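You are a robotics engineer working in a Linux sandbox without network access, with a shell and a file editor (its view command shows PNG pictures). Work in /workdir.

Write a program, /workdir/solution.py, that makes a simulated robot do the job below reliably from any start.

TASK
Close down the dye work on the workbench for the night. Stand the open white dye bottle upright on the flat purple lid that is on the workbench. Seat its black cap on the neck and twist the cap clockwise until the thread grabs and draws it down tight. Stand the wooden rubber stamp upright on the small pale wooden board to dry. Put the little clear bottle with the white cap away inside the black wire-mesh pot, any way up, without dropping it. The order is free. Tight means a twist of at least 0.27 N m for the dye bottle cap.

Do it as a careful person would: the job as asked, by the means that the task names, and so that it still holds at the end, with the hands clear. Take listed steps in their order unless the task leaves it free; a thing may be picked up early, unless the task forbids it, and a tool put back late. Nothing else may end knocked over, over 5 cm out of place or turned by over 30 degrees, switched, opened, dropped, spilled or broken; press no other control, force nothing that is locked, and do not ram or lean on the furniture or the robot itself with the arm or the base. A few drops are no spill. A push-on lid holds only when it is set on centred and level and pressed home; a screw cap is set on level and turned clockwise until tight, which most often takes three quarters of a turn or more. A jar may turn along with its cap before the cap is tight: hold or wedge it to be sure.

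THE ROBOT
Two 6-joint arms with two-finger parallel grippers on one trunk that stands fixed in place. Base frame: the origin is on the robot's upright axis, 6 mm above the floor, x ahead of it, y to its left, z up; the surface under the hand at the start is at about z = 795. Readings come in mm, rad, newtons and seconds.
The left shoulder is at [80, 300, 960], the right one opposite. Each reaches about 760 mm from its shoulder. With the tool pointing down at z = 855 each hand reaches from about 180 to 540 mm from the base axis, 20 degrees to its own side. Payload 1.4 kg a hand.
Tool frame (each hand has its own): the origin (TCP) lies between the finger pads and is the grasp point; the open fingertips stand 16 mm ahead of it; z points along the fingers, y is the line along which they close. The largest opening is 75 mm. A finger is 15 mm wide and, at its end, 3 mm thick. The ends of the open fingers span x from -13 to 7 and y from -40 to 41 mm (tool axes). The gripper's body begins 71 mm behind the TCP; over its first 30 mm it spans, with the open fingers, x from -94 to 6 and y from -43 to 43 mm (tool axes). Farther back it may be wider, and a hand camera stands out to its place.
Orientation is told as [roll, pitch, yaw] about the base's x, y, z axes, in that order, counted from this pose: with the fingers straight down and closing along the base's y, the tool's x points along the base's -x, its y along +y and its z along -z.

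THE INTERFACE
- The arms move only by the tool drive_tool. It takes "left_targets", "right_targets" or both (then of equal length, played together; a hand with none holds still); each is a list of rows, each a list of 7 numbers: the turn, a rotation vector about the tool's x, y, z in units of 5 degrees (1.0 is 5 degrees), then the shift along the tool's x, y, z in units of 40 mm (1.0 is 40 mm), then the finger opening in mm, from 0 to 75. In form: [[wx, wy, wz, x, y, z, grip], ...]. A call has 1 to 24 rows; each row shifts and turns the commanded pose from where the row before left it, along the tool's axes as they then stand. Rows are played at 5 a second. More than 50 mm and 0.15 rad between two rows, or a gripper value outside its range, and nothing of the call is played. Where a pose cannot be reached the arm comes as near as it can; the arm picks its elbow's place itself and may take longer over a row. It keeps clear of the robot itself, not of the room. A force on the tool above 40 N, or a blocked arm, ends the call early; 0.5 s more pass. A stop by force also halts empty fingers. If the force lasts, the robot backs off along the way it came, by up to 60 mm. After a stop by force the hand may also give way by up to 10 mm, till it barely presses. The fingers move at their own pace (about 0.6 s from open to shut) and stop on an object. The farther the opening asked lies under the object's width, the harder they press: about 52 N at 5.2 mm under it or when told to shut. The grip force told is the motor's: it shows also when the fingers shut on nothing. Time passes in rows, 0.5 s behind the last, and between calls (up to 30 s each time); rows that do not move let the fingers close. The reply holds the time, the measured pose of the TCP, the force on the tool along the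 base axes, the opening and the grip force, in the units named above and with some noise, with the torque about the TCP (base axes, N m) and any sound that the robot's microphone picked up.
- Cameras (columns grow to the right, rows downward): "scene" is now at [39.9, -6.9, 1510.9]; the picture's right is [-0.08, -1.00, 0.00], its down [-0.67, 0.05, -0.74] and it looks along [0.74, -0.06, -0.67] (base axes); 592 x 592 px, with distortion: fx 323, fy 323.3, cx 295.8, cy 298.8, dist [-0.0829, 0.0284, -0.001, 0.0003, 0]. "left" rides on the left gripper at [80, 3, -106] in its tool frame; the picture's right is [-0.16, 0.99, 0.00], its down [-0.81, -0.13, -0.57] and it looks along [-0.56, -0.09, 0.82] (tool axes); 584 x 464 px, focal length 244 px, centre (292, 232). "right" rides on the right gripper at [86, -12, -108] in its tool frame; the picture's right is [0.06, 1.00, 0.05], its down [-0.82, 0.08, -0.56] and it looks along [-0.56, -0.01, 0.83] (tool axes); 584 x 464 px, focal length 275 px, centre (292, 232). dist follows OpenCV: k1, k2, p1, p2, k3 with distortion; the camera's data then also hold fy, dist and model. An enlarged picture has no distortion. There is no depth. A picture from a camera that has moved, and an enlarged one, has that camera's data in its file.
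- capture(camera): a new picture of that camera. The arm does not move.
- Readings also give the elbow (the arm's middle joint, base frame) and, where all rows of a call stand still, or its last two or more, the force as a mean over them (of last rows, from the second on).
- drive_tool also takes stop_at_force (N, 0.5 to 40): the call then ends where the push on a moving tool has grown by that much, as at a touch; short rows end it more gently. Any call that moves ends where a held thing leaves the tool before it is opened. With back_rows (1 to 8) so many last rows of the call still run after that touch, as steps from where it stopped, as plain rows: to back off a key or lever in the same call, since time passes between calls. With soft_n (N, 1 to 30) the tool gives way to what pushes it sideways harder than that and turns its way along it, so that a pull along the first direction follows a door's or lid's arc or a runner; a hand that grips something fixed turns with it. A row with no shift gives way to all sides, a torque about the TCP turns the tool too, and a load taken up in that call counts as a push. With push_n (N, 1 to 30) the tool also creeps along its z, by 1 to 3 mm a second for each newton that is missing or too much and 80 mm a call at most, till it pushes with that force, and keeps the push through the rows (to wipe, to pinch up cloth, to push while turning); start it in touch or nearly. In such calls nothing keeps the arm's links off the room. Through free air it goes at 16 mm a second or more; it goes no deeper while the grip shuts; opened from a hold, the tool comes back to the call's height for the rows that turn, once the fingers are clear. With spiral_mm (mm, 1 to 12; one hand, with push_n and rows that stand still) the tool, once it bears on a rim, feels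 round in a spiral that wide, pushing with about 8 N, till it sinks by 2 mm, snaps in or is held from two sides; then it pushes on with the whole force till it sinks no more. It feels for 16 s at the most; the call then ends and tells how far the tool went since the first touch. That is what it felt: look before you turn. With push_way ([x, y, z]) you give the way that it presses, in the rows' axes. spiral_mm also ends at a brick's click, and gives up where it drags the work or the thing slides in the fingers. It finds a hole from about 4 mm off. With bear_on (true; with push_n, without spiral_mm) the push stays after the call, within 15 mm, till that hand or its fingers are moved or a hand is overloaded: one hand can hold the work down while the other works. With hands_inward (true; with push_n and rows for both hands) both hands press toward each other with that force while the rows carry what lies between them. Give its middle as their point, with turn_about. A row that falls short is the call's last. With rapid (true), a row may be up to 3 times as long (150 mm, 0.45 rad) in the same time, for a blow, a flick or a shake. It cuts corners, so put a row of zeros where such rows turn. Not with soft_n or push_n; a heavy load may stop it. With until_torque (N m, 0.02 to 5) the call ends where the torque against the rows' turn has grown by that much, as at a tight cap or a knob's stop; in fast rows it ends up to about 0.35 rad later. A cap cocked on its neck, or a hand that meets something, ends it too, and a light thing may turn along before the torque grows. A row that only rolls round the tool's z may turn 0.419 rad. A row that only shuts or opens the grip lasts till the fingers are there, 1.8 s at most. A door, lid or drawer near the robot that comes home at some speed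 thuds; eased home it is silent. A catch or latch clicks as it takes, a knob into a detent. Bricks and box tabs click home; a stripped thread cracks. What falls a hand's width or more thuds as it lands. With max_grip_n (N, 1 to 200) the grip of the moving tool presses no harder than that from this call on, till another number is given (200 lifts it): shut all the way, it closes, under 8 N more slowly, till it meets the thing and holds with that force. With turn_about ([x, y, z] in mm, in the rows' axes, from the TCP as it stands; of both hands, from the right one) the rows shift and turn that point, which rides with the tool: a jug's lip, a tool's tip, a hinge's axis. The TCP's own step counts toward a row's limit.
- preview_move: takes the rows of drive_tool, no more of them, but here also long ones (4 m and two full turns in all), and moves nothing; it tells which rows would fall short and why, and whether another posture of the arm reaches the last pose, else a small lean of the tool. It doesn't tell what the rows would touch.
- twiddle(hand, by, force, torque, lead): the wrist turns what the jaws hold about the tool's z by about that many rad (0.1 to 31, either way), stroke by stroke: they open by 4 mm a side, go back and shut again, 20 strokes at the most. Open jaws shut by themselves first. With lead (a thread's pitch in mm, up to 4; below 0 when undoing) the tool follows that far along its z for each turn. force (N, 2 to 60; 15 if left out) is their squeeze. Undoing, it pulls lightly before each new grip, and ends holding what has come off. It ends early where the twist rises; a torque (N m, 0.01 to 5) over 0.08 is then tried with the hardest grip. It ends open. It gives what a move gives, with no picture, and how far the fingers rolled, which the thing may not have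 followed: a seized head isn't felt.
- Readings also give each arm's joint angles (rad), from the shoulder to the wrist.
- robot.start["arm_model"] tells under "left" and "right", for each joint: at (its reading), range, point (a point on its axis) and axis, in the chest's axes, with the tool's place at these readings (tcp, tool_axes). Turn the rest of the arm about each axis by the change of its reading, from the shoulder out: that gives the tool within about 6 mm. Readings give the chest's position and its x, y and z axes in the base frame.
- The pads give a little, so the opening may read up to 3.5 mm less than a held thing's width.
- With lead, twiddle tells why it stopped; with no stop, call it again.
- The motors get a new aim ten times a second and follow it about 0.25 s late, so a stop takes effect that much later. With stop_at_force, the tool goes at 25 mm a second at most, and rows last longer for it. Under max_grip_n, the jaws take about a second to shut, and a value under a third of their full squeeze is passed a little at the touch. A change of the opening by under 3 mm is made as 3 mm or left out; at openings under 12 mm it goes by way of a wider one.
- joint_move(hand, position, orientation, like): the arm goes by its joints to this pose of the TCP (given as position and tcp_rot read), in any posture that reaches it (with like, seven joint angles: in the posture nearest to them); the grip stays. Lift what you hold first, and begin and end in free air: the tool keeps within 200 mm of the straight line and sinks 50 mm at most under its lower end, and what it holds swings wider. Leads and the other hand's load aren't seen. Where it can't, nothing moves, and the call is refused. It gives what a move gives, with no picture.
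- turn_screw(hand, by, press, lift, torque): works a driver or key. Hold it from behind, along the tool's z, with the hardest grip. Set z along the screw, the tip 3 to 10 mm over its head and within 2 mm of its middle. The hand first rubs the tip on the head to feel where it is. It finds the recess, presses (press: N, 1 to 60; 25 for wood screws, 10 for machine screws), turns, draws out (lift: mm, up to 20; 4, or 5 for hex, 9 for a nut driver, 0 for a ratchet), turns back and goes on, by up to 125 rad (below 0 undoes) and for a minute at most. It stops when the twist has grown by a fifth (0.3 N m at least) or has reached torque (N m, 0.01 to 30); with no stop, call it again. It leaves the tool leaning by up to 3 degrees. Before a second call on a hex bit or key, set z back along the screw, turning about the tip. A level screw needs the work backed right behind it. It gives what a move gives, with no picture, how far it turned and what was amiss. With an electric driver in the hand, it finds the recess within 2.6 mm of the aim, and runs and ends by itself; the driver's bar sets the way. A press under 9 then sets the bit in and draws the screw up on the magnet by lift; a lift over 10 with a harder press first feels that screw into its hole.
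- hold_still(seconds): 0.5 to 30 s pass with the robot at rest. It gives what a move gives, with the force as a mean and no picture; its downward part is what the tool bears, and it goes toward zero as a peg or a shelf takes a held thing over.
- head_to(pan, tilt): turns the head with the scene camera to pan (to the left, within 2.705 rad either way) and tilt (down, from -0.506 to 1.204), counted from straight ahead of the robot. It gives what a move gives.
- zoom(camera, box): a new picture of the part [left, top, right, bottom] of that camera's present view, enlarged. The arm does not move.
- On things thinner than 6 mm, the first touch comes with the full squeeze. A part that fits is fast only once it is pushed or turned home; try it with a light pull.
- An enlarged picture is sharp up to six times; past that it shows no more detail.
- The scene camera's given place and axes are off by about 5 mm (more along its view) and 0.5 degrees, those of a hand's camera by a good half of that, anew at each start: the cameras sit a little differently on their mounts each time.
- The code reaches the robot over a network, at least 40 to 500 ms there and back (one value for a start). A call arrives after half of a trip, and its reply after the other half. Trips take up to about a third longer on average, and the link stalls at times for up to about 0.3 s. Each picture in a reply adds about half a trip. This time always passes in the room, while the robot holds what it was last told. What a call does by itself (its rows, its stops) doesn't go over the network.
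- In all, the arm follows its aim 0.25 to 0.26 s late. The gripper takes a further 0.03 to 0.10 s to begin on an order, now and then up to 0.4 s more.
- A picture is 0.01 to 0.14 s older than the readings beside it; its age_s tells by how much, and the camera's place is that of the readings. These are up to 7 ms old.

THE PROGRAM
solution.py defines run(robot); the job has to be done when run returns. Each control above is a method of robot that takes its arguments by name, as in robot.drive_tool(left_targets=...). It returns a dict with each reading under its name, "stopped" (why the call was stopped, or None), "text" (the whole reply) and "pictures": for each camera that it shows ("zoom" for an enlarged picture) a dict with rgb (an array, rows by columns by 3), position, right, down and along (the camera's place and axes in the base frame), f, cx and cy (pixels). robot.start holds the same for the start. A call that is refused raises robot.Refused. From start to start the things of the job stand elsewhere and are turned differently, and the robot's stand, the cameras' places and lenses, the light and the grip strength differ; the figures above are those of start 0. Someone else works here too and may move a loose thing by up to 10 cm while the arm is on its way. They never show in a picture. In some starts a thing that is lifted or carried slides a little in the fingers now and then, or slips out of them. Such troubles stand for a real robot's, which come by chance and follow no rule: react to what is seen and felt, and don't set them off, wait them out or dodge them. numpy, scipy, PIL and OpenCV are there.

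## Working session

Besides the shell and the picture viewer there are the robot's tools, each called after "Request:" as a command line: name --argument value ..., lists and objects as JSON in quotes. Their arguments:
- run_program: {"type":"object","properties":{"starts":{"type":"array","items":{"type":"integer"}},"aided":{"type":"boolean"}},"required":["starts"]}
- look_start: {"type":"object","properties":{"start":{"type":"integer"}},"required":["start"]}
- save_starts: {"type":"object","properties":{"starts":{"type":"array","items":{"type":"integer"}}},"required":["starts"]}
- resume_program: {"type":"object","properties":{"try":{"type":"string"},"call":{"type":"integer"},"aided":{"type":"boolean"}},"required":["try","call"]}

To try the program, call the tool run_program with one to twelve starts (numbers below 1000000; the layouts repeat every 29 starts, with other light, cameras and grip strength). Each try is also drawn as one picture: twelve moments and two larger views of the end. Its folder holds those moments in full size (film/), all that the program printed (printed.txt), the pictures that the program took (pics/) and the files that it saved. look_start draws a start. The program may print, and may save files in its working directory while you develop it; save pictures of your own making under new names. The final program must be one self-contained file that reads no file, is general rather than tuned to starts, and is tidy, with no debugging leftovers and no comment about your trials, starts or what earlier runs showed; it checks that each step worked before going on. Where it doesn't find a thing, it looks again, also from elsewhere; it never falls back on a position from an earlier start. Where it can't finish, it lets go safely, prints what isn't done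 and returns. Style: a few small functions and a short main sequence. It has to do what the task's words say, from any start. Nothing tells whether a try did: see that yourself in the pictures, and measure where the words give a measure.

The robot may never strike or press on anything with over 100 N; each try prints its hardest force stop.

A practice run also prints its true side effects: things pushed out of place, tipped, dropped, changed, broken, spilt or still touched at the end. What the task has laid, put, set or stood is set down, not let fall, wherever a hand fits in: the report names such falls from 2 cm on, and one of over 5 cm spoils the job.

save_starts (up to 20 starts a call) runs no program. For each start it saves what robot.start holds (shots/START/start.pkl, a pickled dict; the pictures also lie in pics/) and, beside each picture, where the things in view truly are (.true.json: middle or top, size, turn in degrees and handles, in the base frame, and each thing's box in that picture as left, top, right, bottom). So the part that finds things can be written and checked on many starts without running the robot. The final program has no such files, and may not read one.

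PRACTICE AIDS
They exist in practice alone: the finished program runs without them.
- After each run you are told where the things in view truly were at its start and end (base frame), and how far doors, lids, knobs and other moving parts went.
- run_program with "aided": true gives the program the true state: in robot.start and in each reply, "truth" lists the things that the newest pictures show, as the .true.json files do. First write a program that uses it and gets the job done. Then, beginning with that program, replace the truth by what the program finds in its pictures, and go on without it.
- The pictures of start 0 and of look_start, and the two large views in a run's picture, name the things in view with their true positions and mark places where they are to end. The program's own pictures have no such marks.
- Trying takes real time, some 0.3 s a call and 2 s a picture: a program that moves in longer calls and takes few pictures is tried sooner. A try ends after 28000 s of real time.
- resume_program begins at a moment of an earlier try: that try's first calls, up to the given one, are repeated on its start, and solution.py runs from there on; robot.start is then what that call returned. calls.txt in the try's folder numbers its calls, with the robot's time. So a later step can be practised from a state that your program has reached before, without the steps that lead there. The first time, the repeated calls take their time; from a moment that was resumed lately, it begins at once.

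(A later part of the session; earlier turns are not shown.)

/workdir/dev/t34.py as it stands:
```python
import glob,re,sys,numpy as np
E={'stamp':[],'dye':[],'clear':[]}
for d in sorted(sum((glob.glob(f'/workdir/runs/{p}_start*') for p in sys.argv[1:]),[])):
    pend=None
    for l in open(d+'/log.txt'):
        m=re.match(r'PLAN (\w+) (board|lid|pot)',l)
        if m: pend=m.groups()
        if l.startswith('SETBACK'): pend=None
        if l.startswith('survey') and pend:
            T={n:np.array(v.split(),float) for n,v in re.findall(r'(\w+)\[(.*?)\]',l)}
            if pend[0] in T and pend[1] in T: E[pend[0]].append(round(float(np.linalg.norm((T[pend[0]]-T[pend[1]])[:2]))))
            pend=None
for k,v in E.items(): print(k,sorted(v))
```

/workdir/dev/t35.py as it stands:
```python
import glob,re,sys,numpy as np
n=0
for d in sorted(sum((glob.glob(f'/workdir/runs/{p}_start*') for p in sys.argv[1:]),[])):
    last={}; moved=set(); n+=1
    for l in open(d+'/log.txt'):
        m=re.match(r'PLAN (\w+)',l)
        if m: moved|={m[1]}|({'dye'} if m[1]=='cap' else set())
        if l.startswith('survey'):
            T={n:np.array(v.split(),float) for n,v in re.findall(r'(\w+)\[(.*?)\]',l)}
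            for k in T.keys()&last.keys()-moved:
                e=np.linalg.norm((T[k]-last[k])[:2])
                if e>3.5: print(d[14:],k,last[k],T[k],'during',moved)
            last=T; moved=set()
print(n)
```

Request:
run_program --starts '[199,196,174,176,178,179]'

```text
start 199: the program ran to its end; ended at 774 s after 447 calls; force stops 0; side effects: none; picture: runs/034_start199/film.png
truly, at the start (base frame, mm): small bottle middle [650.0, 118.0, 869.0], turned -101.0 degrees; pen pot middle [577.0, -500.0, 844.0], turned 8.0 degrees; dye bottle middle [559.0, -360.0, 866.0], turned -1.0 degrees; roller box lid middle [572.0, -128.0, 805.0], turned 170.0 degrees; rubber stamp middle [647.0, 216.0, 834.0], turned 33.0 degrees; test board middle [641.0, 47.0, 799.0], turned 88.0 degrees; dye bottle cap middle [626.0, -268.0, 802.0], turned 15.0 degrees; bottle cap middle [650.0, 118.0, 940.0], turned -101.0 degrees
truly, at the end (base frame, mm): small bottle middle [586.0, -512.0, 873.0], turned -157.0 degrees; pen pot middle [578.0, -501.0, 844.0], turned 8.0 degrees; dye bottle middle [575.0, -130.0, 886.0], turned 24.0 degrees; roller box lid middle [572.0, -128.0, 805.0], turned 170.0 degrees; rubber stamp middle [668.0, 33.0, 843.0], turned -3.0 degrees; test board middle [667.0, 31.0, 799.0], turned 87.0 degrees; dye bottle cap middle [575.0, -130.0, 952.0], turned 123.0 degrees
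truly, parts that move: peg jaw turns from 0 (shut) to 27 (open) degrees: -0 at the start, -0 to -0 on the way, -0 at the end; peg jaw turns from 0 (shut) to 27 (open) degrees: -0 at the start, -0 to -0 on the way, -0 at the end; roller box flap turns from 0 (shut) to 115 (open) degrees: -0 at the start, -0 to -0 on the way, -0 at the end; dye roller turns from 0 (shut) to 360 (open) degrees: -0 at the start, -0 to -0 on the way, -0 at the end; peg jaw turns from 0 (shut) to 27 (open) degrees: -0 at the start, -0 to -0 on the way, -0 at the end; desk fan vanes turns from 0 (shut) to 180 (open) degrees: 0 at the start, 0 to 0 on the way, 0 at the end
Setback: the right arm was stopped: out of reach

start 196: the program ran to its end; ended at 956 s after 532 calls; force stops 1, the hardest at 49 N; side effects: none; picture: runs/034_start196/film.png
truly, at the start (base frame, mm): small bottle middle [549.0, -290.0, 881.0], turned -131.0 degrees; pen pot middle [82.0, -777.0, 856.0], turned 119.0 degrees; roller box lid middle [363.0, -529.0, 817.0], turned 57.0 degrees; rubber stamp middle [385.0, -352.0, 846.0], turned -148.0 degrees; test board middle [484.0, -392.0, 811.0], turned -171.0 degrees; bottle cap middle [549.0, -290.0, 952.0], turned -131.0 degrees; 19 mm leather strap middle [456.0, -573.0, 808.0], its own corners [[346.0, -643.0, 808.0], [127.0, -865.0, 808.0], [809.0, -310.0, 808.0], [537.0, -488.0, 808.0]], 100% lying open; dye roller middle [671.0, 509.0, 828.0], turned to -0.0 degrees (shut 0.0, open 360.0); roller box middle [656.0, 527.0, 823.0], turned -52.0 degrees; 19 mm leather strap middle [487.0, -587.0, 808.0], its own corners [[356.0, -673.0, 808.0], [157.0, -879.0, 808.0], [840.0, -324.0, 808.0], [828.0, -309.0, 808.0]], 100%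 lying open; roller box flap middle [647.0, 550.0, 837.0], turned to -0.0 degrees (shut 0.0, open 115.0); 19 mm leather strap middle [518.0, -601.0, 808.0], its own corners [[366.0, -703.0, 808.0], [187.0, -892.0, 808.0], [869.0, -336.0, 808.0], [857.0, -322.0, 808.0]], 100% lying open; 19 mm leather strap middle [638.0, 601.0, 708.0], its own corners [[538.0, 727.0, 495.0], [523.0, 715.0, 495.0], [731.0, 481.0, 492.0], [746.0, 494.0, 492.0]], 45% lying open; sandpaper piece middle [720.0, 603.0, 812.0], its own corners [[677.0, 625.0, 807.0], [709.0, 557.0, 807.0], [762.0, 581.0, 807.0], [730.0, 649.0, 807.0]], 100% lying open
truly, at the end (base frame, mm): small bottle middle [82.0, -778.0, 885.0], turned 152.0 degrees; pen pot middle [82.0, -777.0, 856.0], turned 119.0 degrees; dye bottle middle [575.0, -189.0, 878.0], turned 160.0 degrees; roller box lid middle [363.0, -529.0, 817.0], turned 57.0 degrees; rubber stamp middle [482.0, -392.0, 855.0], turned -103.0 degrees; test board middle [484.0, -392.0, 811.0], turned -171.0 degrees
truly, parts that move: dye roller turns from 0 (shut) to 360 (open) degrees: -0 at the start, -0 to -0 on the way, -0 at the end; roller box flap turns from 0 (shut) to 115 (open) degrees: -0 at the start, -0 to -0 on the way, -0 at the end; peg jaw turns from 0 (shut) to 27 (open) degrees: -0 at the start, -0 to -0 on the way, -0 at the end; peg jaw turns from 0 (shut) to 27 (open) degrees: -0 at the start, -0 to -0 on the way, -0 at the end; peg jaw turns from 0 (shut) to 27 (open) degrees: -0 at the start, -0 to -0 on the way, -0 at the end; peg jaw turns from 0 (shut) to 27 (open) degrees: -0 at the start, -0 to -0 on the way, -0 at the end; desk fan vanes turns from 0 (shut) to 180 (open) degrees: 0 at the start, 0 to 0 on the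 way, 0 at the end; desk fan speed dial turns from 0 (shut) to 120 (open) degrees: 0 at the start, 0 to 0 on the way, 0 at the end
Setback: the dye is no longer where it was
Setback: the dye is no longer where it was
Setback: the right arm was stopped: stopped in row 5 (right hand): the force on the tool passed its limit at 49 N (the readings are from after the stop) (hand on the robot's body); the commanded pose is now the measured one
Setback: the dye is no longer where it was
Setback: the dye is no longer where it was
Setback: the dye is no longer where it was
Setback: the dye is no longer where it was
Not done: the cap on the dye
Not done: the dye on the lid

start 174: the program ran to its end; ended at 720 s after 495 calls; force stops 0; side effects: none; picture: runs/034_start174/film.png
truly, at the start (base frame, mm): small bottle middle [729.0, 253.0, 869.0], turned -104.0 degrees; pen pot middle [593.0, -400.0, 843.0], turned -153.0 degrees; dye bottle middle [655.0, -167.0, 865.0], turned 178.0 degrees; roller box lid middle [549.0, -62.0, 804.0], turned 80.0 degrees; rubber stamp middle [566.0, 117.0, 833.0], turned -135.0 degrees; test board middle [693.0, 32.0, 799.0], turned -10.0 degrees; dye bottle cap middle [581.0, -191.0, 802.0], turned 19.0 degrees; bottle cap middle [729.0, 253.0, 940.0], turned -104.0 degrees; 19 mm leather strap middle [745.0, -77.0, 796.0], its own corners [[716.0, -205.0, 796.0], [718.0, -516.0, 796.0], [809.0, 359.0, 796.0], [742.0, 41.0, 796.0]], 100% lying open
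truly, at the end (base frame, mm): small bottle middle [599.0, -404.0, 873.0], turned -156.0 degrees; pen pot middle [593.0, -400.0, 843.0], turned -153.0 degrees; dye bottle middle [549.0, -63.0, 885.0], turned -169.0 degrees; roller box lid middle [549.0, -62.0, 804.0], turned 80.0 degrees; rubber stamp middle [687.0, 31.0, 842.0], turned -105.0 degrees; test board middle [693.0, 32.0, 799.0], turned -10.0 degrees; dye bottle cap middle [549.0, -63.0, 952.0], turned -125.0 degrees
truly, parts that move: roller box flap turns from 0 (shut) to 115 (open) degrees: -0 at the start, -0 to -0 on the way, -0 at the end; dye roller turns from 0 (shut) to 360 (open) degrees: -0 at the start, -0 to -0 on the way, -0 at the end; peg jaw turns from 0 (shut) to 27 (open) degrees: -0 at the start, -0 to -0 on the way, -0 at the end; peg jaw turns from 0 (shut) to 27 (open) degrees: -0 at the start, -0 to -0 on the way, -0 at the end; peg jaw turns from 0 (shut) to 27 (open) degrees: -0 at the start, -0 to -0 on the way, -0 at the end; desk fan vanes turns from 0 (shut) to 180 (open) degrees: 0 at the start, 0 to 0 on the way, 0 at the end
Setback: the stamp is no longer where it was

start 176: the program ran to its end; ended at 555 s after 320 calls; force stops 0; side effects: none; picture: runs/034_start176/film.png
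truly, at the start (base frame, mm): small bottle middle [673.0, 337.0, 877.0], turned 84.0 degrees; pen pot middle [530.0, -359.0, 851.0], turned 57.0 degrees; dye bottle middle [592.0, -220.0, 873.0], turned -129.0 degrees; roller box lid middle [671.0, -52.0, 812.0], turned 2.0 degrees; rubber stamp middle [594.0, 217.0, 841.0], turned 47.0 degrees; test board middle [648.0, 97.0, 807.0], turned 49.0 degrees; bottle cap middle [673.0, 337.0, 948.0], turned 84.0 degrees; dye bottle cap middle [659.0, -170.0, 810.0], turned -26.0 degrees
truly, at the end (base frame, mm): small bottle middle [537.0, -365.0, 881.0], turned 9.0 degrees; pen pot middle [530.0, -359.0, 851.0], turned 57.0 degrees; dye bottle middle [673.0, -54.0, 893.0], turned -96.0 degrees; roller box lid middle [671.0, -52.0, 812.0], turned 2.0 degrees; rubber stamp middle [643.0, 102.0, 850.0], turned -20.0 degrees; test board middle [648.0, 97.0, 807.0], turned 49.0 degrees; bottle cap middle [537.0, -365.0, 952.0], turned 9.0 degrees; dye bottle cap middle [673.0, -54.0, 960.0], turned 104.0 degrees
truly, parts that move: roller box flap turns from 0 (shut) to 115 (open) degrees: -0 at the start, -0 to -0 on the way, -0 at the end; dye roller turns from 0 (shut) to 360 (open) degrees: -0 at the start, -0 to -0 on the way, -0 at the end; peg jaw turns from 0 (shut) to 27 (open) degrees: -0 at the start, -0 to -0 on the way, -0 at the end; peg jaw turns from 0 (shut) to 27 (open) degrees: -0 at the start, -0 to -0 on the way, -0 at the end; peg jaw turns from 0 (shut) to 27 (open) degrees: -0 at the start, -0 to -0 on the way, -0 at the end; peg jaw turns from 0 (shut) to 27 (open) degrees: -0 at the start, -0 to -0 on the way, -0 at the end

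start 178: the program ran to its end; ended at 590 s after 350 calls; force stops 0; side effects: none; picture: runs/034_start178/film.png
truly, at the start (base frame, mm): small bottle middle [675.0, 434.0, 884.0], turned 15.0 degrees; pen pot middle [585.0, -288.0, 858.0], turned -22.0 degrees; dye bottle middle [723.0, -169.0, 880.0], turned 72.0 degrees; roller box lid middle [669.0, 43.0, 819.0], turned 62.0 degrees; rubber stamp middle [550.0, 334.0, 848.0], turned 94.0 degrees; test board middle [701.0, 210.0, 814.0], turned -180.0 degrees; dye bottle cap middle [665.0, -121.0, 817.0], turned 6.0 degrees; bottle cap middle [675.0, 434.0, 955.0], turned 15.0 degrees
truly, at the end (base frame, mm): small bottle middle [592.0, -292.0, 888.0], turned -59.0 degrees; pen pot middle [585.0, -288.0, 858.0], turned -22.0 degrees; dye bottle middle [672.0, 43.0, 900.0], turned 106.0 degrees; roller box lid middle [669.0, 43.0, 819.0], turned 62.0 degrees; rubber stamp middle [696.0, 211.0, 857.0], turned 88.0 degrees; test board middle [701.0, 210.0, 814.0], turned -180.0 degrees; bottle cap middle [592.0, -292.0, 959.0], turned -59.0 degrees; dye bottle cap middle [672.0, 43.0, 967.0], turned 142.0 degrees
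truly, parts that move: peg jaw turns from 0 (shut) to 27 (open) degrees: -0 at the start, -0 to -0 on the way, -0 at the end; peg jaw turns from 0 (shut) to 27 (open) degrees: -0 at the start, -0 to -0 on the way, -0 at the end; dye roller turns from 0 (shut) to 360 (open) degrees: -0 at the start, -0 to -0 on the way, -0 at the end; peg jaw turns from 0 (shut) to 27 (open) degrees: -0 at the start, -0 to -0 on the way, -0 at the end; roller box flap turns from 0 (shut) to 115 (open) degrees: -0 at the start, -0 to -0 on the way, -0 at the end; peg jaw turns from 0 (shut) to 27 (open) degrees: -0 at the start, -0 to -0 on the way, -0 at the end
Setback: the cap is not to be seen

start 179: the program ran to its end; ended at 645 s after 317 calls; force stops 0; side effects: none; picture: runs/034_start179/film.png
truly, at the start (base frame, mm): small bottle middle [617.0, 277.0, 871.0], turned 43.0 degrees; pen pot middle [654.0, -355.0, 846.0], turned -110.0 degrees; dye bottle middle [695.0, -210.0, 868.0], turned -125.0 degrees; roller box lid middle [668.0, -90.0, 807.0], turned -80.0 degrees; rubber stamp middle [556.0, 191.0, 836.0], turned -40.0 degrees; test board middle [635.0, 65.0, 801.0], turned 139.0 degrees; dye bottle cap middle [589.0, -210.0, 804.0], turned -14.0 degrees; bottle cap middle [617.0, 277.0, 942.0], turned 43.0 degrees
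truly, at the end (base frame, mm): small bottle middle [657.0, -359.0, 875.0], turned -24.0 degrees; pen pot middle [654.0, -355.0, 846.0], turned -110.0 degrees; dye bottle middle [668.0, -93.0, 888.0], turned -104.0 degrees; roller box lid middle [668.0, -90.0, 807.0], turned -80.0 degrees; rubber stamp middle [636.0, 64.0, 845.0], turned -110.0 degrees; test board middle [635.0, 65.0, 801.0], turned 139.0 degrees; dye bottle cap middle [668.0, -93.0, 954.0], turned 118.0 degrees
truly, parts that move: roller box flap turns from 0 (shut) to 115 (open) degrees: -0 at the start, -0 to -0 on the way, -0 at the end; dye roller turns from 0 (shut) to 360 (open) degrees: -0 at the start, -0 to -0 on the way, -0 at the end; peg jaw turns from 0 (shut) to 27 (open) degrees: -0 at the start, -0 to -0 on the way, -0 at the end; peg jaw turns from 0 (shut) to 27 (open) degrees: -0 at the start, -0 to -0 on the way, -0 at the end; desk fan vanes turns from 0 (shut) to 180 (open) degrees: 0 at the start, 0 to 0 on the way, 0 at the end
```

```bash
cd /workdir/dev; ./rep 034; python3 t34.py 034; python3 t35.py 034
```

```text
== 034_start174
sight board 0.62 [12.1 -7.8 -2.8];sight board 0.57 [14.1 -9.8 -8. ];sight board 0.58 [0.7 -0.7 -1.1];low 14.63;sight board 0.6 [24.5 9.3 14. ];sight board 0.65 [-3.8 -18.8 23.5];stamp 0.26 0.25 [7.3 -22.6 0. ];board 0.55 0.79 [1.2 0.2 0. ];low -12.84;SETBACK the stamp is no longer where it was;low -1.15;0.89 0.64 [0.4 0.8 18.1];0.79 0.65 [0.1 -1.1 5.7];0.85 0.68 [-0. -0.2 -9. ];T(1.11 -0.96 0);dye 0.85 0.32 [-0.1 -2.8 0. ];lid 0.8 0.72 [0.2 -0.2 0. ];low 3.49;low -0.47;clear 1.0 0.4 [-0.9 0.4 0. ];pot 1.0 0.67 [0.4 -0.3 0. ];low 1.57;sight board 0.55 [27.9 8.4 13.9];stamp 0.34 0.24 [0.7 3. 0. ];board 0.75 0.74 [0.7 0.4 0. ];low -9.46;
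== 034_start176
sight board 0.6 [-0.8 -6.8 -0.1];sight board 0.58 [-1.5 1.3 0.5];low 0.34;low 2.05;0.86 0.72 [3.3 -4.5 19.2];0.83 0.7 [1.2 -0.6 4.5];0.88 0.67 [0.2 0. -9.3];T(0.98 -0.79 -0.02);dye 1.0 0.41 [-3.6 -1.5 0. ];lid 0.93 0.73 [-0.5 0.3 -0. ];low 3.1;low 2.56;clear 1.0 0.41 [-1. 2.2 0. ];pot 1.0 0.74 [-0.5 -0.3 0. ];low 6.26;
== 034_start178
sight board 0.74 [-5.9 3.8 3.4];sight board 0.71 [0.4 1.7 0.8];low 0.12;low 2.87;SETBACK the cap is not to be seen;0.85 0.67 [0.4 -2.2 16.7];0.82 0.68 [0.7 -0. 4. ];0.87 0.72 [0.2 -0.7 -8.9];T(0.8 -0.7 0.04);dye 0.96 0.36 [2.1 0. 0. ];lid 0.87 0.79 [0.1 -0. 0. ];low -1.35;low -0.82;clear 1.0 0.36 [-4.4 2.8 0. ];pot 1.0 0.76 [-0.2 0.7 0. ];low 4.31;
== 034_start179
sight board 0.76 [-6.1 -6.7 3.9];sight board 0.74 [0.9 0.7 0.5];low -2.79;low -0.34;0.9 0.68 [-5. -2.5 18. ];0.83 0.69 [1.1 -1. 7.9];0.85 0.72 [-0.2 -0.6 -8.9];T(0.62 -0.64 0);dye 0.98 0.36 [-1.3 -2.3 0. ];lid 0.91 0.8 [0.1 0.3 0. ];low 3.31;low 4.53;clear 1.0 0.58 [0.5 1.8 0. ];pot 1.0 0.71 [0. -0.5 0. ];low 4.23;
== 034_start196
sight board 0.72 [-3.8 21.1 3.8];sight board 0.65 [-0.5 -0.9 -1.8];low 0.51;low -0.63;SETBACK the dye is no longer where it was;SETBACK the dye is no longer where it was;clear 0.46 0.26 [-5.3 2. 0. ];pot 0.44 0.21 [-10.3 -9.7 0. ];low 1.57;SETBACK the right arm was stopped: stopped in row 5 (right hand): the force on the tool passed its limit at 49 N (the readings are from after the stop) (hand on the robot's body); the commanded pose i;SETBACK the dye is no longer where it was;SETBACK the dye is no longer where it was;SETBACK the dye is no longer where it was;SETBACK the dye is no longer where it was;
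== 034_start199
low 2.05;sight board 0.42 [7. -28.9 18.3];stamp 0.69 0.4 [-21. 15.1 0. ];board 0.81 0.77 [-1.4 0.3 0. ];sight board 0.78 [14.2 -15.1 5.6];sight board 0.82 [7.1 -3.7 0.8];SETBACK the right arm was stopped: out of reach;sight board 0.45 [5.8 -16.9 5. ];stamp 0.51 0.4 [-12.9 15.6 0. ];board 0.86 0.73 [-1. 0.2 0. ];low 4.82;low 1.08;0.88 0.68 [-3. -3.4 21.3];0.84 0.72 [0.6 -2.6 5.3];0.69 0.72 [-1. -1.1 -8.9];T(1.06 -0.91 -0.01);dye 0.86 0.3 [-0.8 -5.4 0. ];lid 0.82 0.72 [0.1 0.1 0. ];low 1.38;clear 1.0 0.27 [-23.3 9.9 0. ];pot 1.0 0.73 [-0.1 -0.1 0. ];low 3.16;sight board 0.66 [-3.7 0.4 3.4];low -6.33;
stamp [1, 2, 2, 4, 7, 7, 23, 23, 37]
dye [1, 3, 4, 4, 6]
clear [2, 6, 8, 9, 10, 13]
034_start199 board [627.5  45.8   0. ] [652.9  29.6   0. ] during {'stamp'}
034_start199 cap [ 614.7 -268.9    0. ] [ 612.7 -283.9    0. ] during {'dye'}
6
```

```bash
cd /workdir/dev; ls; wc -l p*.py job.py; cat p8_steps.py
```

```text
build.py
cache.pkl
data.py
dbg.py
devlog.py
ed.py
exp1.py
exp2.py
exp3.py
exp4.py
exp5.py
exp6.py
exp7.py
exp8.py
fuzz.py
job.py
kept.py
kin.py
lg
lib0.py
mkcache.py
mont.py
p1_geometry.py
p2_shapes.py
p3_view.py
p4_survey.py
p5_hand.py
p6_bench.py
p7_plan.py
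p8_steps.py
rep
sim.py
simrep.py
t1.py
t10.py
t11.py
t12.py
t13.py
t14.py
t15.py
t16.py
t17.py
t18.py
t19.py
t2.py
t20.py
t21.py
t22.py
t23.py
t24.py
t25.py
t26.py
t27.py
t28.py
t29.py
t3.py
t30.py
t31.py
t32.py
t33.py
t34.py
t35.py
t4.py
t5.py
t6.py
t7.py
t8.py
t9.py
   54 p1_geometry.py
   76 p2_shapes.py
   93 p3_view.py
   78 p4_survey.py
  212 p5_hand.py
  122 p6_bench.py
  140 p7_plan.py
  342 p8_steps.py
   65 job.py
 1182 total
from p7_plan import *  #dev


# ------------------------------------------------------------------- looking

MOUTH = KINDS["dye"].height * UP


def calibrate(bench, hand):
    """Finds how the hand truly lies from all the things in its camera's view. Returns whether they were seen."""
    hand.shift = np.zeros(3)
    view = hand.view()
    points, across = (part[::5] for part in view.outlines(bench.things))
    turns = rad(grid(np.arange(-10, 10, 0.5), np.arange(-8, 8, 0.5), np.arange(-7.5, 8, 1.5))) @ view.axes
    turned = (points - view.eye) @ Rotation.from_rotvec(-turns).as_matrix() + view.eye
    strength = view.edge_strength(view.pixels(turned), across)
    seen = about(view.eye, turns[np.sum(strength / (strength + 0.03), 1).argmax()])
    for reaches in ((8, 8, 6, 6, 4, 4, 3, 3), (3, 2, 2, 1.5, 1.5, 1.2, 1.2)):
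        seen = view.fit(bench.displaced(seen), hand.at[:3, 3], np.repeat([0.05, 8], 3), reaches) @ seen
    match = view.match(bench.displaced(seen), STILL)[0]
    if match > 0.4:
        hand.correct(seen)
    log('cal', hand.side, match, np.degrees(turn_of(hand.twist)), hand.shift)  #dev
    return match > 0.4


def overview(bench, hand):
    """Looks over the bench with a hand's camera, to calibrate the hand and to find any thing the head missed."""
    if not bench.things:
        raise Setback("none of the things is to be seen")
    middle = np.mean([at[:3, 3] for at in bench.things.values()], 0) - hand.base
    middle = max(norm(middle[:2]), 700) * heading(bearing(middle))
    swing = np.clip(bearing(middle), *sorted([hand.rest[3], -2 * hand.rest[3]]))
    for nearer, height in ((0, 240), (50, 290)):
        place = (min(norm(middle) - 370, 450) + nearer) * heading(swing)
        above = (bench.level + height - hand.base[2]) * UP
        travel(bench, hand, stance(hand.base + place + above, bearing(middle - place), rad(35)))
        if calibrate(bench, hand):
            for name in bench.missing():
                view = hand.view()
                bench.find(view, colours(view), name, doubt=1.22)
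            if not bench.missing():
                return


def spot(view, name, at, span, depth):
    """The match and the pose of a thing that the view shows near the given pose: so many mm aside, and in depth."""
    rough = view.reduced(max(view.focal / norm(skin(name, at).mean(0) - view.eye) / 1.3, 1))
    steps = np.arange(-span, span + 0.1, 1.5)
    shifts = grid(steps, steps, np.linspace(-depth, depth, 7)) @ view.axes
    at = pose(shifts[np.argmax(rough.match({name: at}, shifts) - norm(shifts, axis=1) / 500)]) @ at
    for each, reaches in ((rough, REACHES[-4:]), (view, REACHES)):
        at = each.fit({name: at}, skin(name, at).mean(0), np.repeat([0.03, 4], 3), reaches) @ at
    return view.match({name: at}, STILL)[0], at


def sight(bench, hand, name, limit):
    """Checks that a thing is within so many mm of its place, and takes the hand's bearings from it."""
    expected, middle = bench.things[name], UP * KINDS[name].height * 0.8
    view = hand.view(moved(expected, middle) if name in ("cap", "clear") else None)
    for held, at in hand.load.items():
        view.hide(skin(held, hand.at @ at))
    match, at = spot(view, name, expected, 0.75 * limit, 0.75 * limit)
    miss = moved(at, middle) - moved(expected, middle)
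    log('sight', name, match, miss, 'shift', hand.shift - miss); keep(view, name, at, expected)  #dev
    if match < min(SURE[name], 0.5) or norm(miss) > limit:
        raise Setback(f"the {name} is no longer where it was")
    hand.correct(pose(miss))


def displacement(view, name, expected):
    """How far beside its expected pose the head camera sees a thing's foot; None where that is hidden."""
    points = outline(name, expected, view.eye)[0]
    shown = view.sample(view.open, view.pixels(points[points[:, 2] < expected[2, 3] + 40])[None]).mean()
    match, at = spot(view, name, expected, 21, 12)
    log('displ', name, shown, match, view.on_level(view.pixels(at[:3, 3]), expected[2, 3]) - expected[:3, 3]); keep(view, name, at, expected)  #dev
    if shown < 0.65:
        return None
    if match < min(0.9 * SURE[name], 0.45):
        raise Setback(f"the {name} is not where it should be")
    return view.on_level(view.pixels(at[:3, 3]), expected[2, 3]) - expected[:3, 3]


def aim_at(bench, hand, name, onto):
    """Takes the hand's bearings from how its load hangs over the goal. Returns whether that could be seen."""
    if onto == "board":
        with suppress(Setback):
            sight(bench, hand, onto, 30)
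            return True
    view, held = bench.close_up(onto), None
    *arm, load = hand.bulk()
    for part in arm:
        view.hide(part)
    with suppress(Setback):
        held = displacement(view, name, hand.at @ hand.load[name])
    view.hide(load)
    goal = displacement(view, onto, bench.things[onto])
    hand.shift = hand.shift + (0 if held is None else held) - (0 if goal is None else goal)
    return held is not None


def line_up(bench, hand, name, onto, hover):
    """Centres the held thing over its goal, and looks again after each large correction."""
    for _ in range(3):
        shift = hand.shift
        if not aim_at(bench, hand, name, onto) or norm((hand.shift - shift)[:2]) < 5:
            return
        hand.go(hover, pace=0.5, within=4)


def cap_offset(bench, hand):
    """How far the held cap's rim is from the dye bottle's mouth. The hand takes its bearings from the bottle."""
    cap = hand.at @ hand.load["cap"]
    view = hand.view(close_to=cap[:3, 3] - 10 * UP)
    cap_match, cap = spot(view, "cap", cap, 15, 0)
    keep(view, 'cap', cap, cap)  #dev
    view.hide(skin("cap", cap))
    neck_match, neck = spot(view, "neck", bench.things["dye"], 18, 18)
    keep(view, 'neck', neck, bench.things["dye"]); T = _SPY[0].truth  #dev
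    log('OFFSET', cap_match, neck_match, cap[:3, 3] - moved(neck, MOUTH), 'true', 'cap' in T and np.subtract(T['cap']['centre'], T['dye']['centre']) - 78.5 * UP, 'yaw', np.degrees(hand.now[3]), 'corr', moved(neck, MOUTH) - moved(bench.things["dye"], MOUTH))  #dev
    if min(cap_match, neck_match) < 0.36:
        raise Setback("the cap or the dye bottle is not where it should be")
    hand.correct(pose(moved(neck, MOUTH) - bench.place("dye") - MOUTH))
    return cap[:3, 3] - moved(neck, MOUTH)


# ------------------------------------------------------------- moving things

def holds(hand, name):
    return abs(hand.told("opening") + 1.5 - GRIPS[name].width) < 5


def check_hold(hand, name):
    if not holds(hand, name):
        raise Setback(f"the {name} is not between the fingers")


def shut_on(hand, name, force):
    hand.jaws(0, force)
    check_hold(hand, name)


def take_hold(bench, hand, name, grasp):
    """Closes in on a thing by sight and grips it."""
    hand.grip = min(GRIPS[name].width + 32, OPEN)
    travel(bench, hand, backed(grasp, HOVER), within=10)
    sight(bench, hand, name, 36)
    hand.go(backed(grasp, 45), pace=0.5, within=4)
    sight(bench, hand, name, 12)
    hand.go(*(backed(grasp, by) for by in (12, 8, 4, 0)), pace=0.4, within=2.5)
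    if hand.bears():
        hand.relax()
    shut_on(hand, name, GRIPS[name].force)
    hand.load, hand.taken = {name: inv(hand.at) @ bench.things.pop(name)}, (grasp, hand.shift)


def pick(bench, hand, name, grasp):
    take_hold(bench, hand, name, grasp)
    hand.go(raised(grasp, 15), pace=0.3)
    hand.go(raised(grasp, 30), pace=0.3, within=6)


def lower(hand, goal, step=4):
    """Goes down over the goal in small steps till what the hand holds rests on something."""
    for _ in range(80):
        height = hand.now[2]
        hand.go(raised(goal, height - min(step, 16 + hand.lead[2]) - goal[2]))
        pressing = hand.lead[2] < -12 or hand.bears()
        if height < goal[2] - 30 or pressing and height - hand.now[2] < 0.3 * step:
            break


def lift_off(hand, by):
    if hand.lead[2] < -8:
        hand.relax()
    hand.go(raised(hand.now, by), pace=0.3, within=4)


def set_down(hand, name, release, above):
    """Lowers the held thing to its goal; where it meets a rim on the way, tries again a little to each side."""
    for aside in (np.zeros(3), *-16 * heading(release[3] + np.arange(6) * np.pi / 3)):
        hand.go(raised(release + stance(aside), above), pace=0.5, within=4)
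        lower(hand, release + stance(aside))
        log('lowered', hand.now[2] - release[2])  #dev
        check_hold(hand, name)
        if abs(hand.now[2] - release[2]) < 22:
            return
        lift_off(hand, 15)
    raise Setback(f"the {name} does not come to rest at the right height")


def let_go(bench, hand):
    """Opens the fingers and draws them back."""
    hand.relax()
    hand.jaws(min(hand.told("opening") + 32, OPEN))
    bench.things.update({name: hand.at @ at for name, at in hand.load.items()})
    hand.load = {}
    way = [backed(hand.now, by) for by in range(0, HOVER + 1, 10)]
    room = hand.joint_room(way)
    hand.go(way[np.flatnonzero(room >= min(room[0], 8))[-1]], pace=0.4)


def shift_at(bench, hand, name, release):
    """How far the hand lies from its reading over a thing, which it goes to look at."""
    travel(bench, hand, backed(stance(release[:3], release[3], min(release[4], rad(50))), HOVER), within=10)
    sight(bench, hand, name, 36)
    return hand.shift


def carry_out(bench, plan, name, onto=None):
    """Picks a thing up and sets it down as planned."""
    log('PLAN', name, onto, plan.cost, plan.hand.side, plan.grasp[:3], np.degrees(plan.grasp[3:]), plan.release[:3], np.degrees(plan.release[3:]))  #dev
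    cost, hand, grasp, release = plan
    if cost > HOPELESS:
        raise Setback(f"no hand can move the {name} safely")
    shift, above = (shift_at(bench, hand, onto, release), 125) if onto == "pot" else (None, 35)
    pick(bench, hand, name, grasp)
    travel(bench, hand, raised(release, above), within=5)
    check_hold(hand, name)
    if onto:
        hand.shift = hand.shift if shift is None else shift
        line_up(bench, hand, name, onto, raised(release, above))
    set_down(hand, name, release, above - 5)
    let_go(bench, hand)


def bring(bench, hands, name):
    """Stands a thing on or in its goal; if neither arm reaches both, at a place between the arms for now."""
    onto, height, _ = GOALS[name]
    plan, relay = best_transfer(bench, hands, name, bench.place(onto) + height * UP, onto), relay_spot(bench, hands, name)
    if plan.cost < AWKWARD or norm(relay - bench.place(name)) < 40:
        carry_out(bench, plan, name, onto)
    else:
        carry_out(bench, best_transfer(bench, hands, name, relay), name)


# ------------------------------------------------------------------- capping

def hold_bottle(bench, hand):
    hold = hold_stance(hand, bench.place("dye"))
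    hand.grip = OPEN
    travel(bench, hand, backed(hold, HOVER) + stance(70 * UP, 0, rad(-28)), within=10)
    sight(bench, hand, "dye", 30)
    travel(bench, hand, backed(hold, 60), but=["dye"], within=4)
    sight(bench, hand, "dye", 20)
    hand.go(backed(hold, 50), within=3)
    hand.go(hold, pace=0.4, within=3)
    shut_on(hand, "dye", 200)


def rub(hand, radius):
    """Leads the hand round in a level spiral. Friction holds it back, so it follows by a few mm only."""
    shares = np.arange(1, 24) / 24
    spiral = radius * (1 + shares[:, None]) / 2 * heading(6 * np.pi * shares)
    hand.play([pose(aside) @ hand.aim for aside in spiral] + [hand.aim])


def seat_cap(bench, hand):
    """Centres the cap over the neck by sight, lowers it and rubs it on the rim till it sits on the thread."""
    for attempt in range(14):
        offset = cap_offset(bench, hand)
        if norm(offset[:2]) < 8 and -15 < offset[2] < -6:
            bench.things["cap"], hand.load = pose(bench.place("dye") + MOUTH + offset), {}
            return
        centred = hand.now - stance(offset)
        if norm(offset[:2]) < 5 and abs(offset[2]) < 12 and attempt % 4:
            lower(hand, centred, step=2.5)
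            if hand.now[2] > centred[2] - 6:
                rub(hand, 11 + attempt / 3)
        else:
            lift_off(hand, max(6 - offset[2], 0))
            hand.go(raised(centred, 6), within=2)
    raise Setback("the cap does not go onto the neck")


def turn_cap(hand, centre, angle, rows, **options):
    """Turns clockwise about the upright through the centre. Returns why the arm stopped short, if it did."""
    turns = np.linspace(0, -angle, rows + 1)[1:]
    return hand.play([about(centre - hand.shift, turn * UP) @ hand.aim for turn in turns], **options)


def tighten(bench, hand, holder):
    """Turns the cap stroke by stroke till both arms feel well over the twist that is asked for."""
    start = hand.now
    for _ in range(10):
        centre = hand.now[:3] + GRIPS["cap"].short * heading(hand.now[3])
        if turn_cap(hand, centre, STROKE, 16, until_torque=0.5):
            turn_cap(hand, centre, rad(9), 8)
            log('TORQUE', hand.told("torque").tolist(), hand.reply[f"{holder.side}_torque"], holder.told("torque").tolist())  #dev
            if hand.told("torque")[2] > 0.5 and hand.reply[f"{holder.side}_torque"][2] < -0.2:
                return
        hand.relax()
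        hand.jaws(60)
        hand.go(start, within=2.5)
        sight(bench, hand, "cap", 15)
        hand.go(start, within=2)
        shut_on(hand, "cap", 42)
        hand.play([pose(-8 * UP) @ hand.aim])
    raise Setback("the cap does not get tight")


def make_room(bench, hands):
    """Moves the cap or the dye bottle if that is needed for both hands to get at them. Returns whether it was."""
    place, cost = work_spot(bench, *hands)
    if cost > 2 * AWKWARD and not bench.capped:
        aside = relay_spot(bench.imagined("dye", place), hands, "cap")
        plan = best_transfer(bench, hands, "cap", aside)
        if plan.cost + work_spot(bench.imagined("cap", aside), *hands)[1] < cost / 2:
            carry_out(bench, plan, "cap")
            return True
    if cost > HOPELESS:
        raise Setback("the hands can't get at the cap and the dye bottle safely")
    if norm(place - bench.place("dye")) > 0:
        carry_out(bench, best_transfer(bench, hands, "dye", place), "dye")
        return True
    return False


def close_dye(bench, hands):
    """Screws the cap on with the right hand while the left one holds the bottle, once there is room for that."""
    if make_room(bench, hands):
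        return
    left, right = hands
    _, grasp = plan_capping(bench, left, right, bench.place("dye"))
    log('PLAN cap', _, grasp[:3], np.degrees(grasp[3:]))  #dev
    if bench.capped:
        hold_bottle(bench, left)
        bench.things["cap"] = pose(bench.place("dye") + GOALS["cap"].height * UP)
        take_hold(bench, right, "cap", grasp)
    else:
        pick(bench, right, "cap", grasp)
        over = stroke_stances(left, bench.place("dye"), grasp[4], 177)[0]
        travel(bench, right, raised(over, 10), within=6)
        sight(bench, right, "dye", 44)
        right.go(over, within=4)
        hold_bottle(bench, left)
    checkpoint('over', bench, *hands)  #dev
    seat_cap(bench, right)
    tighten(bench, right, left)
    bench.tight = True
    let_go(bench, right)
    let_go(bench, left)
```

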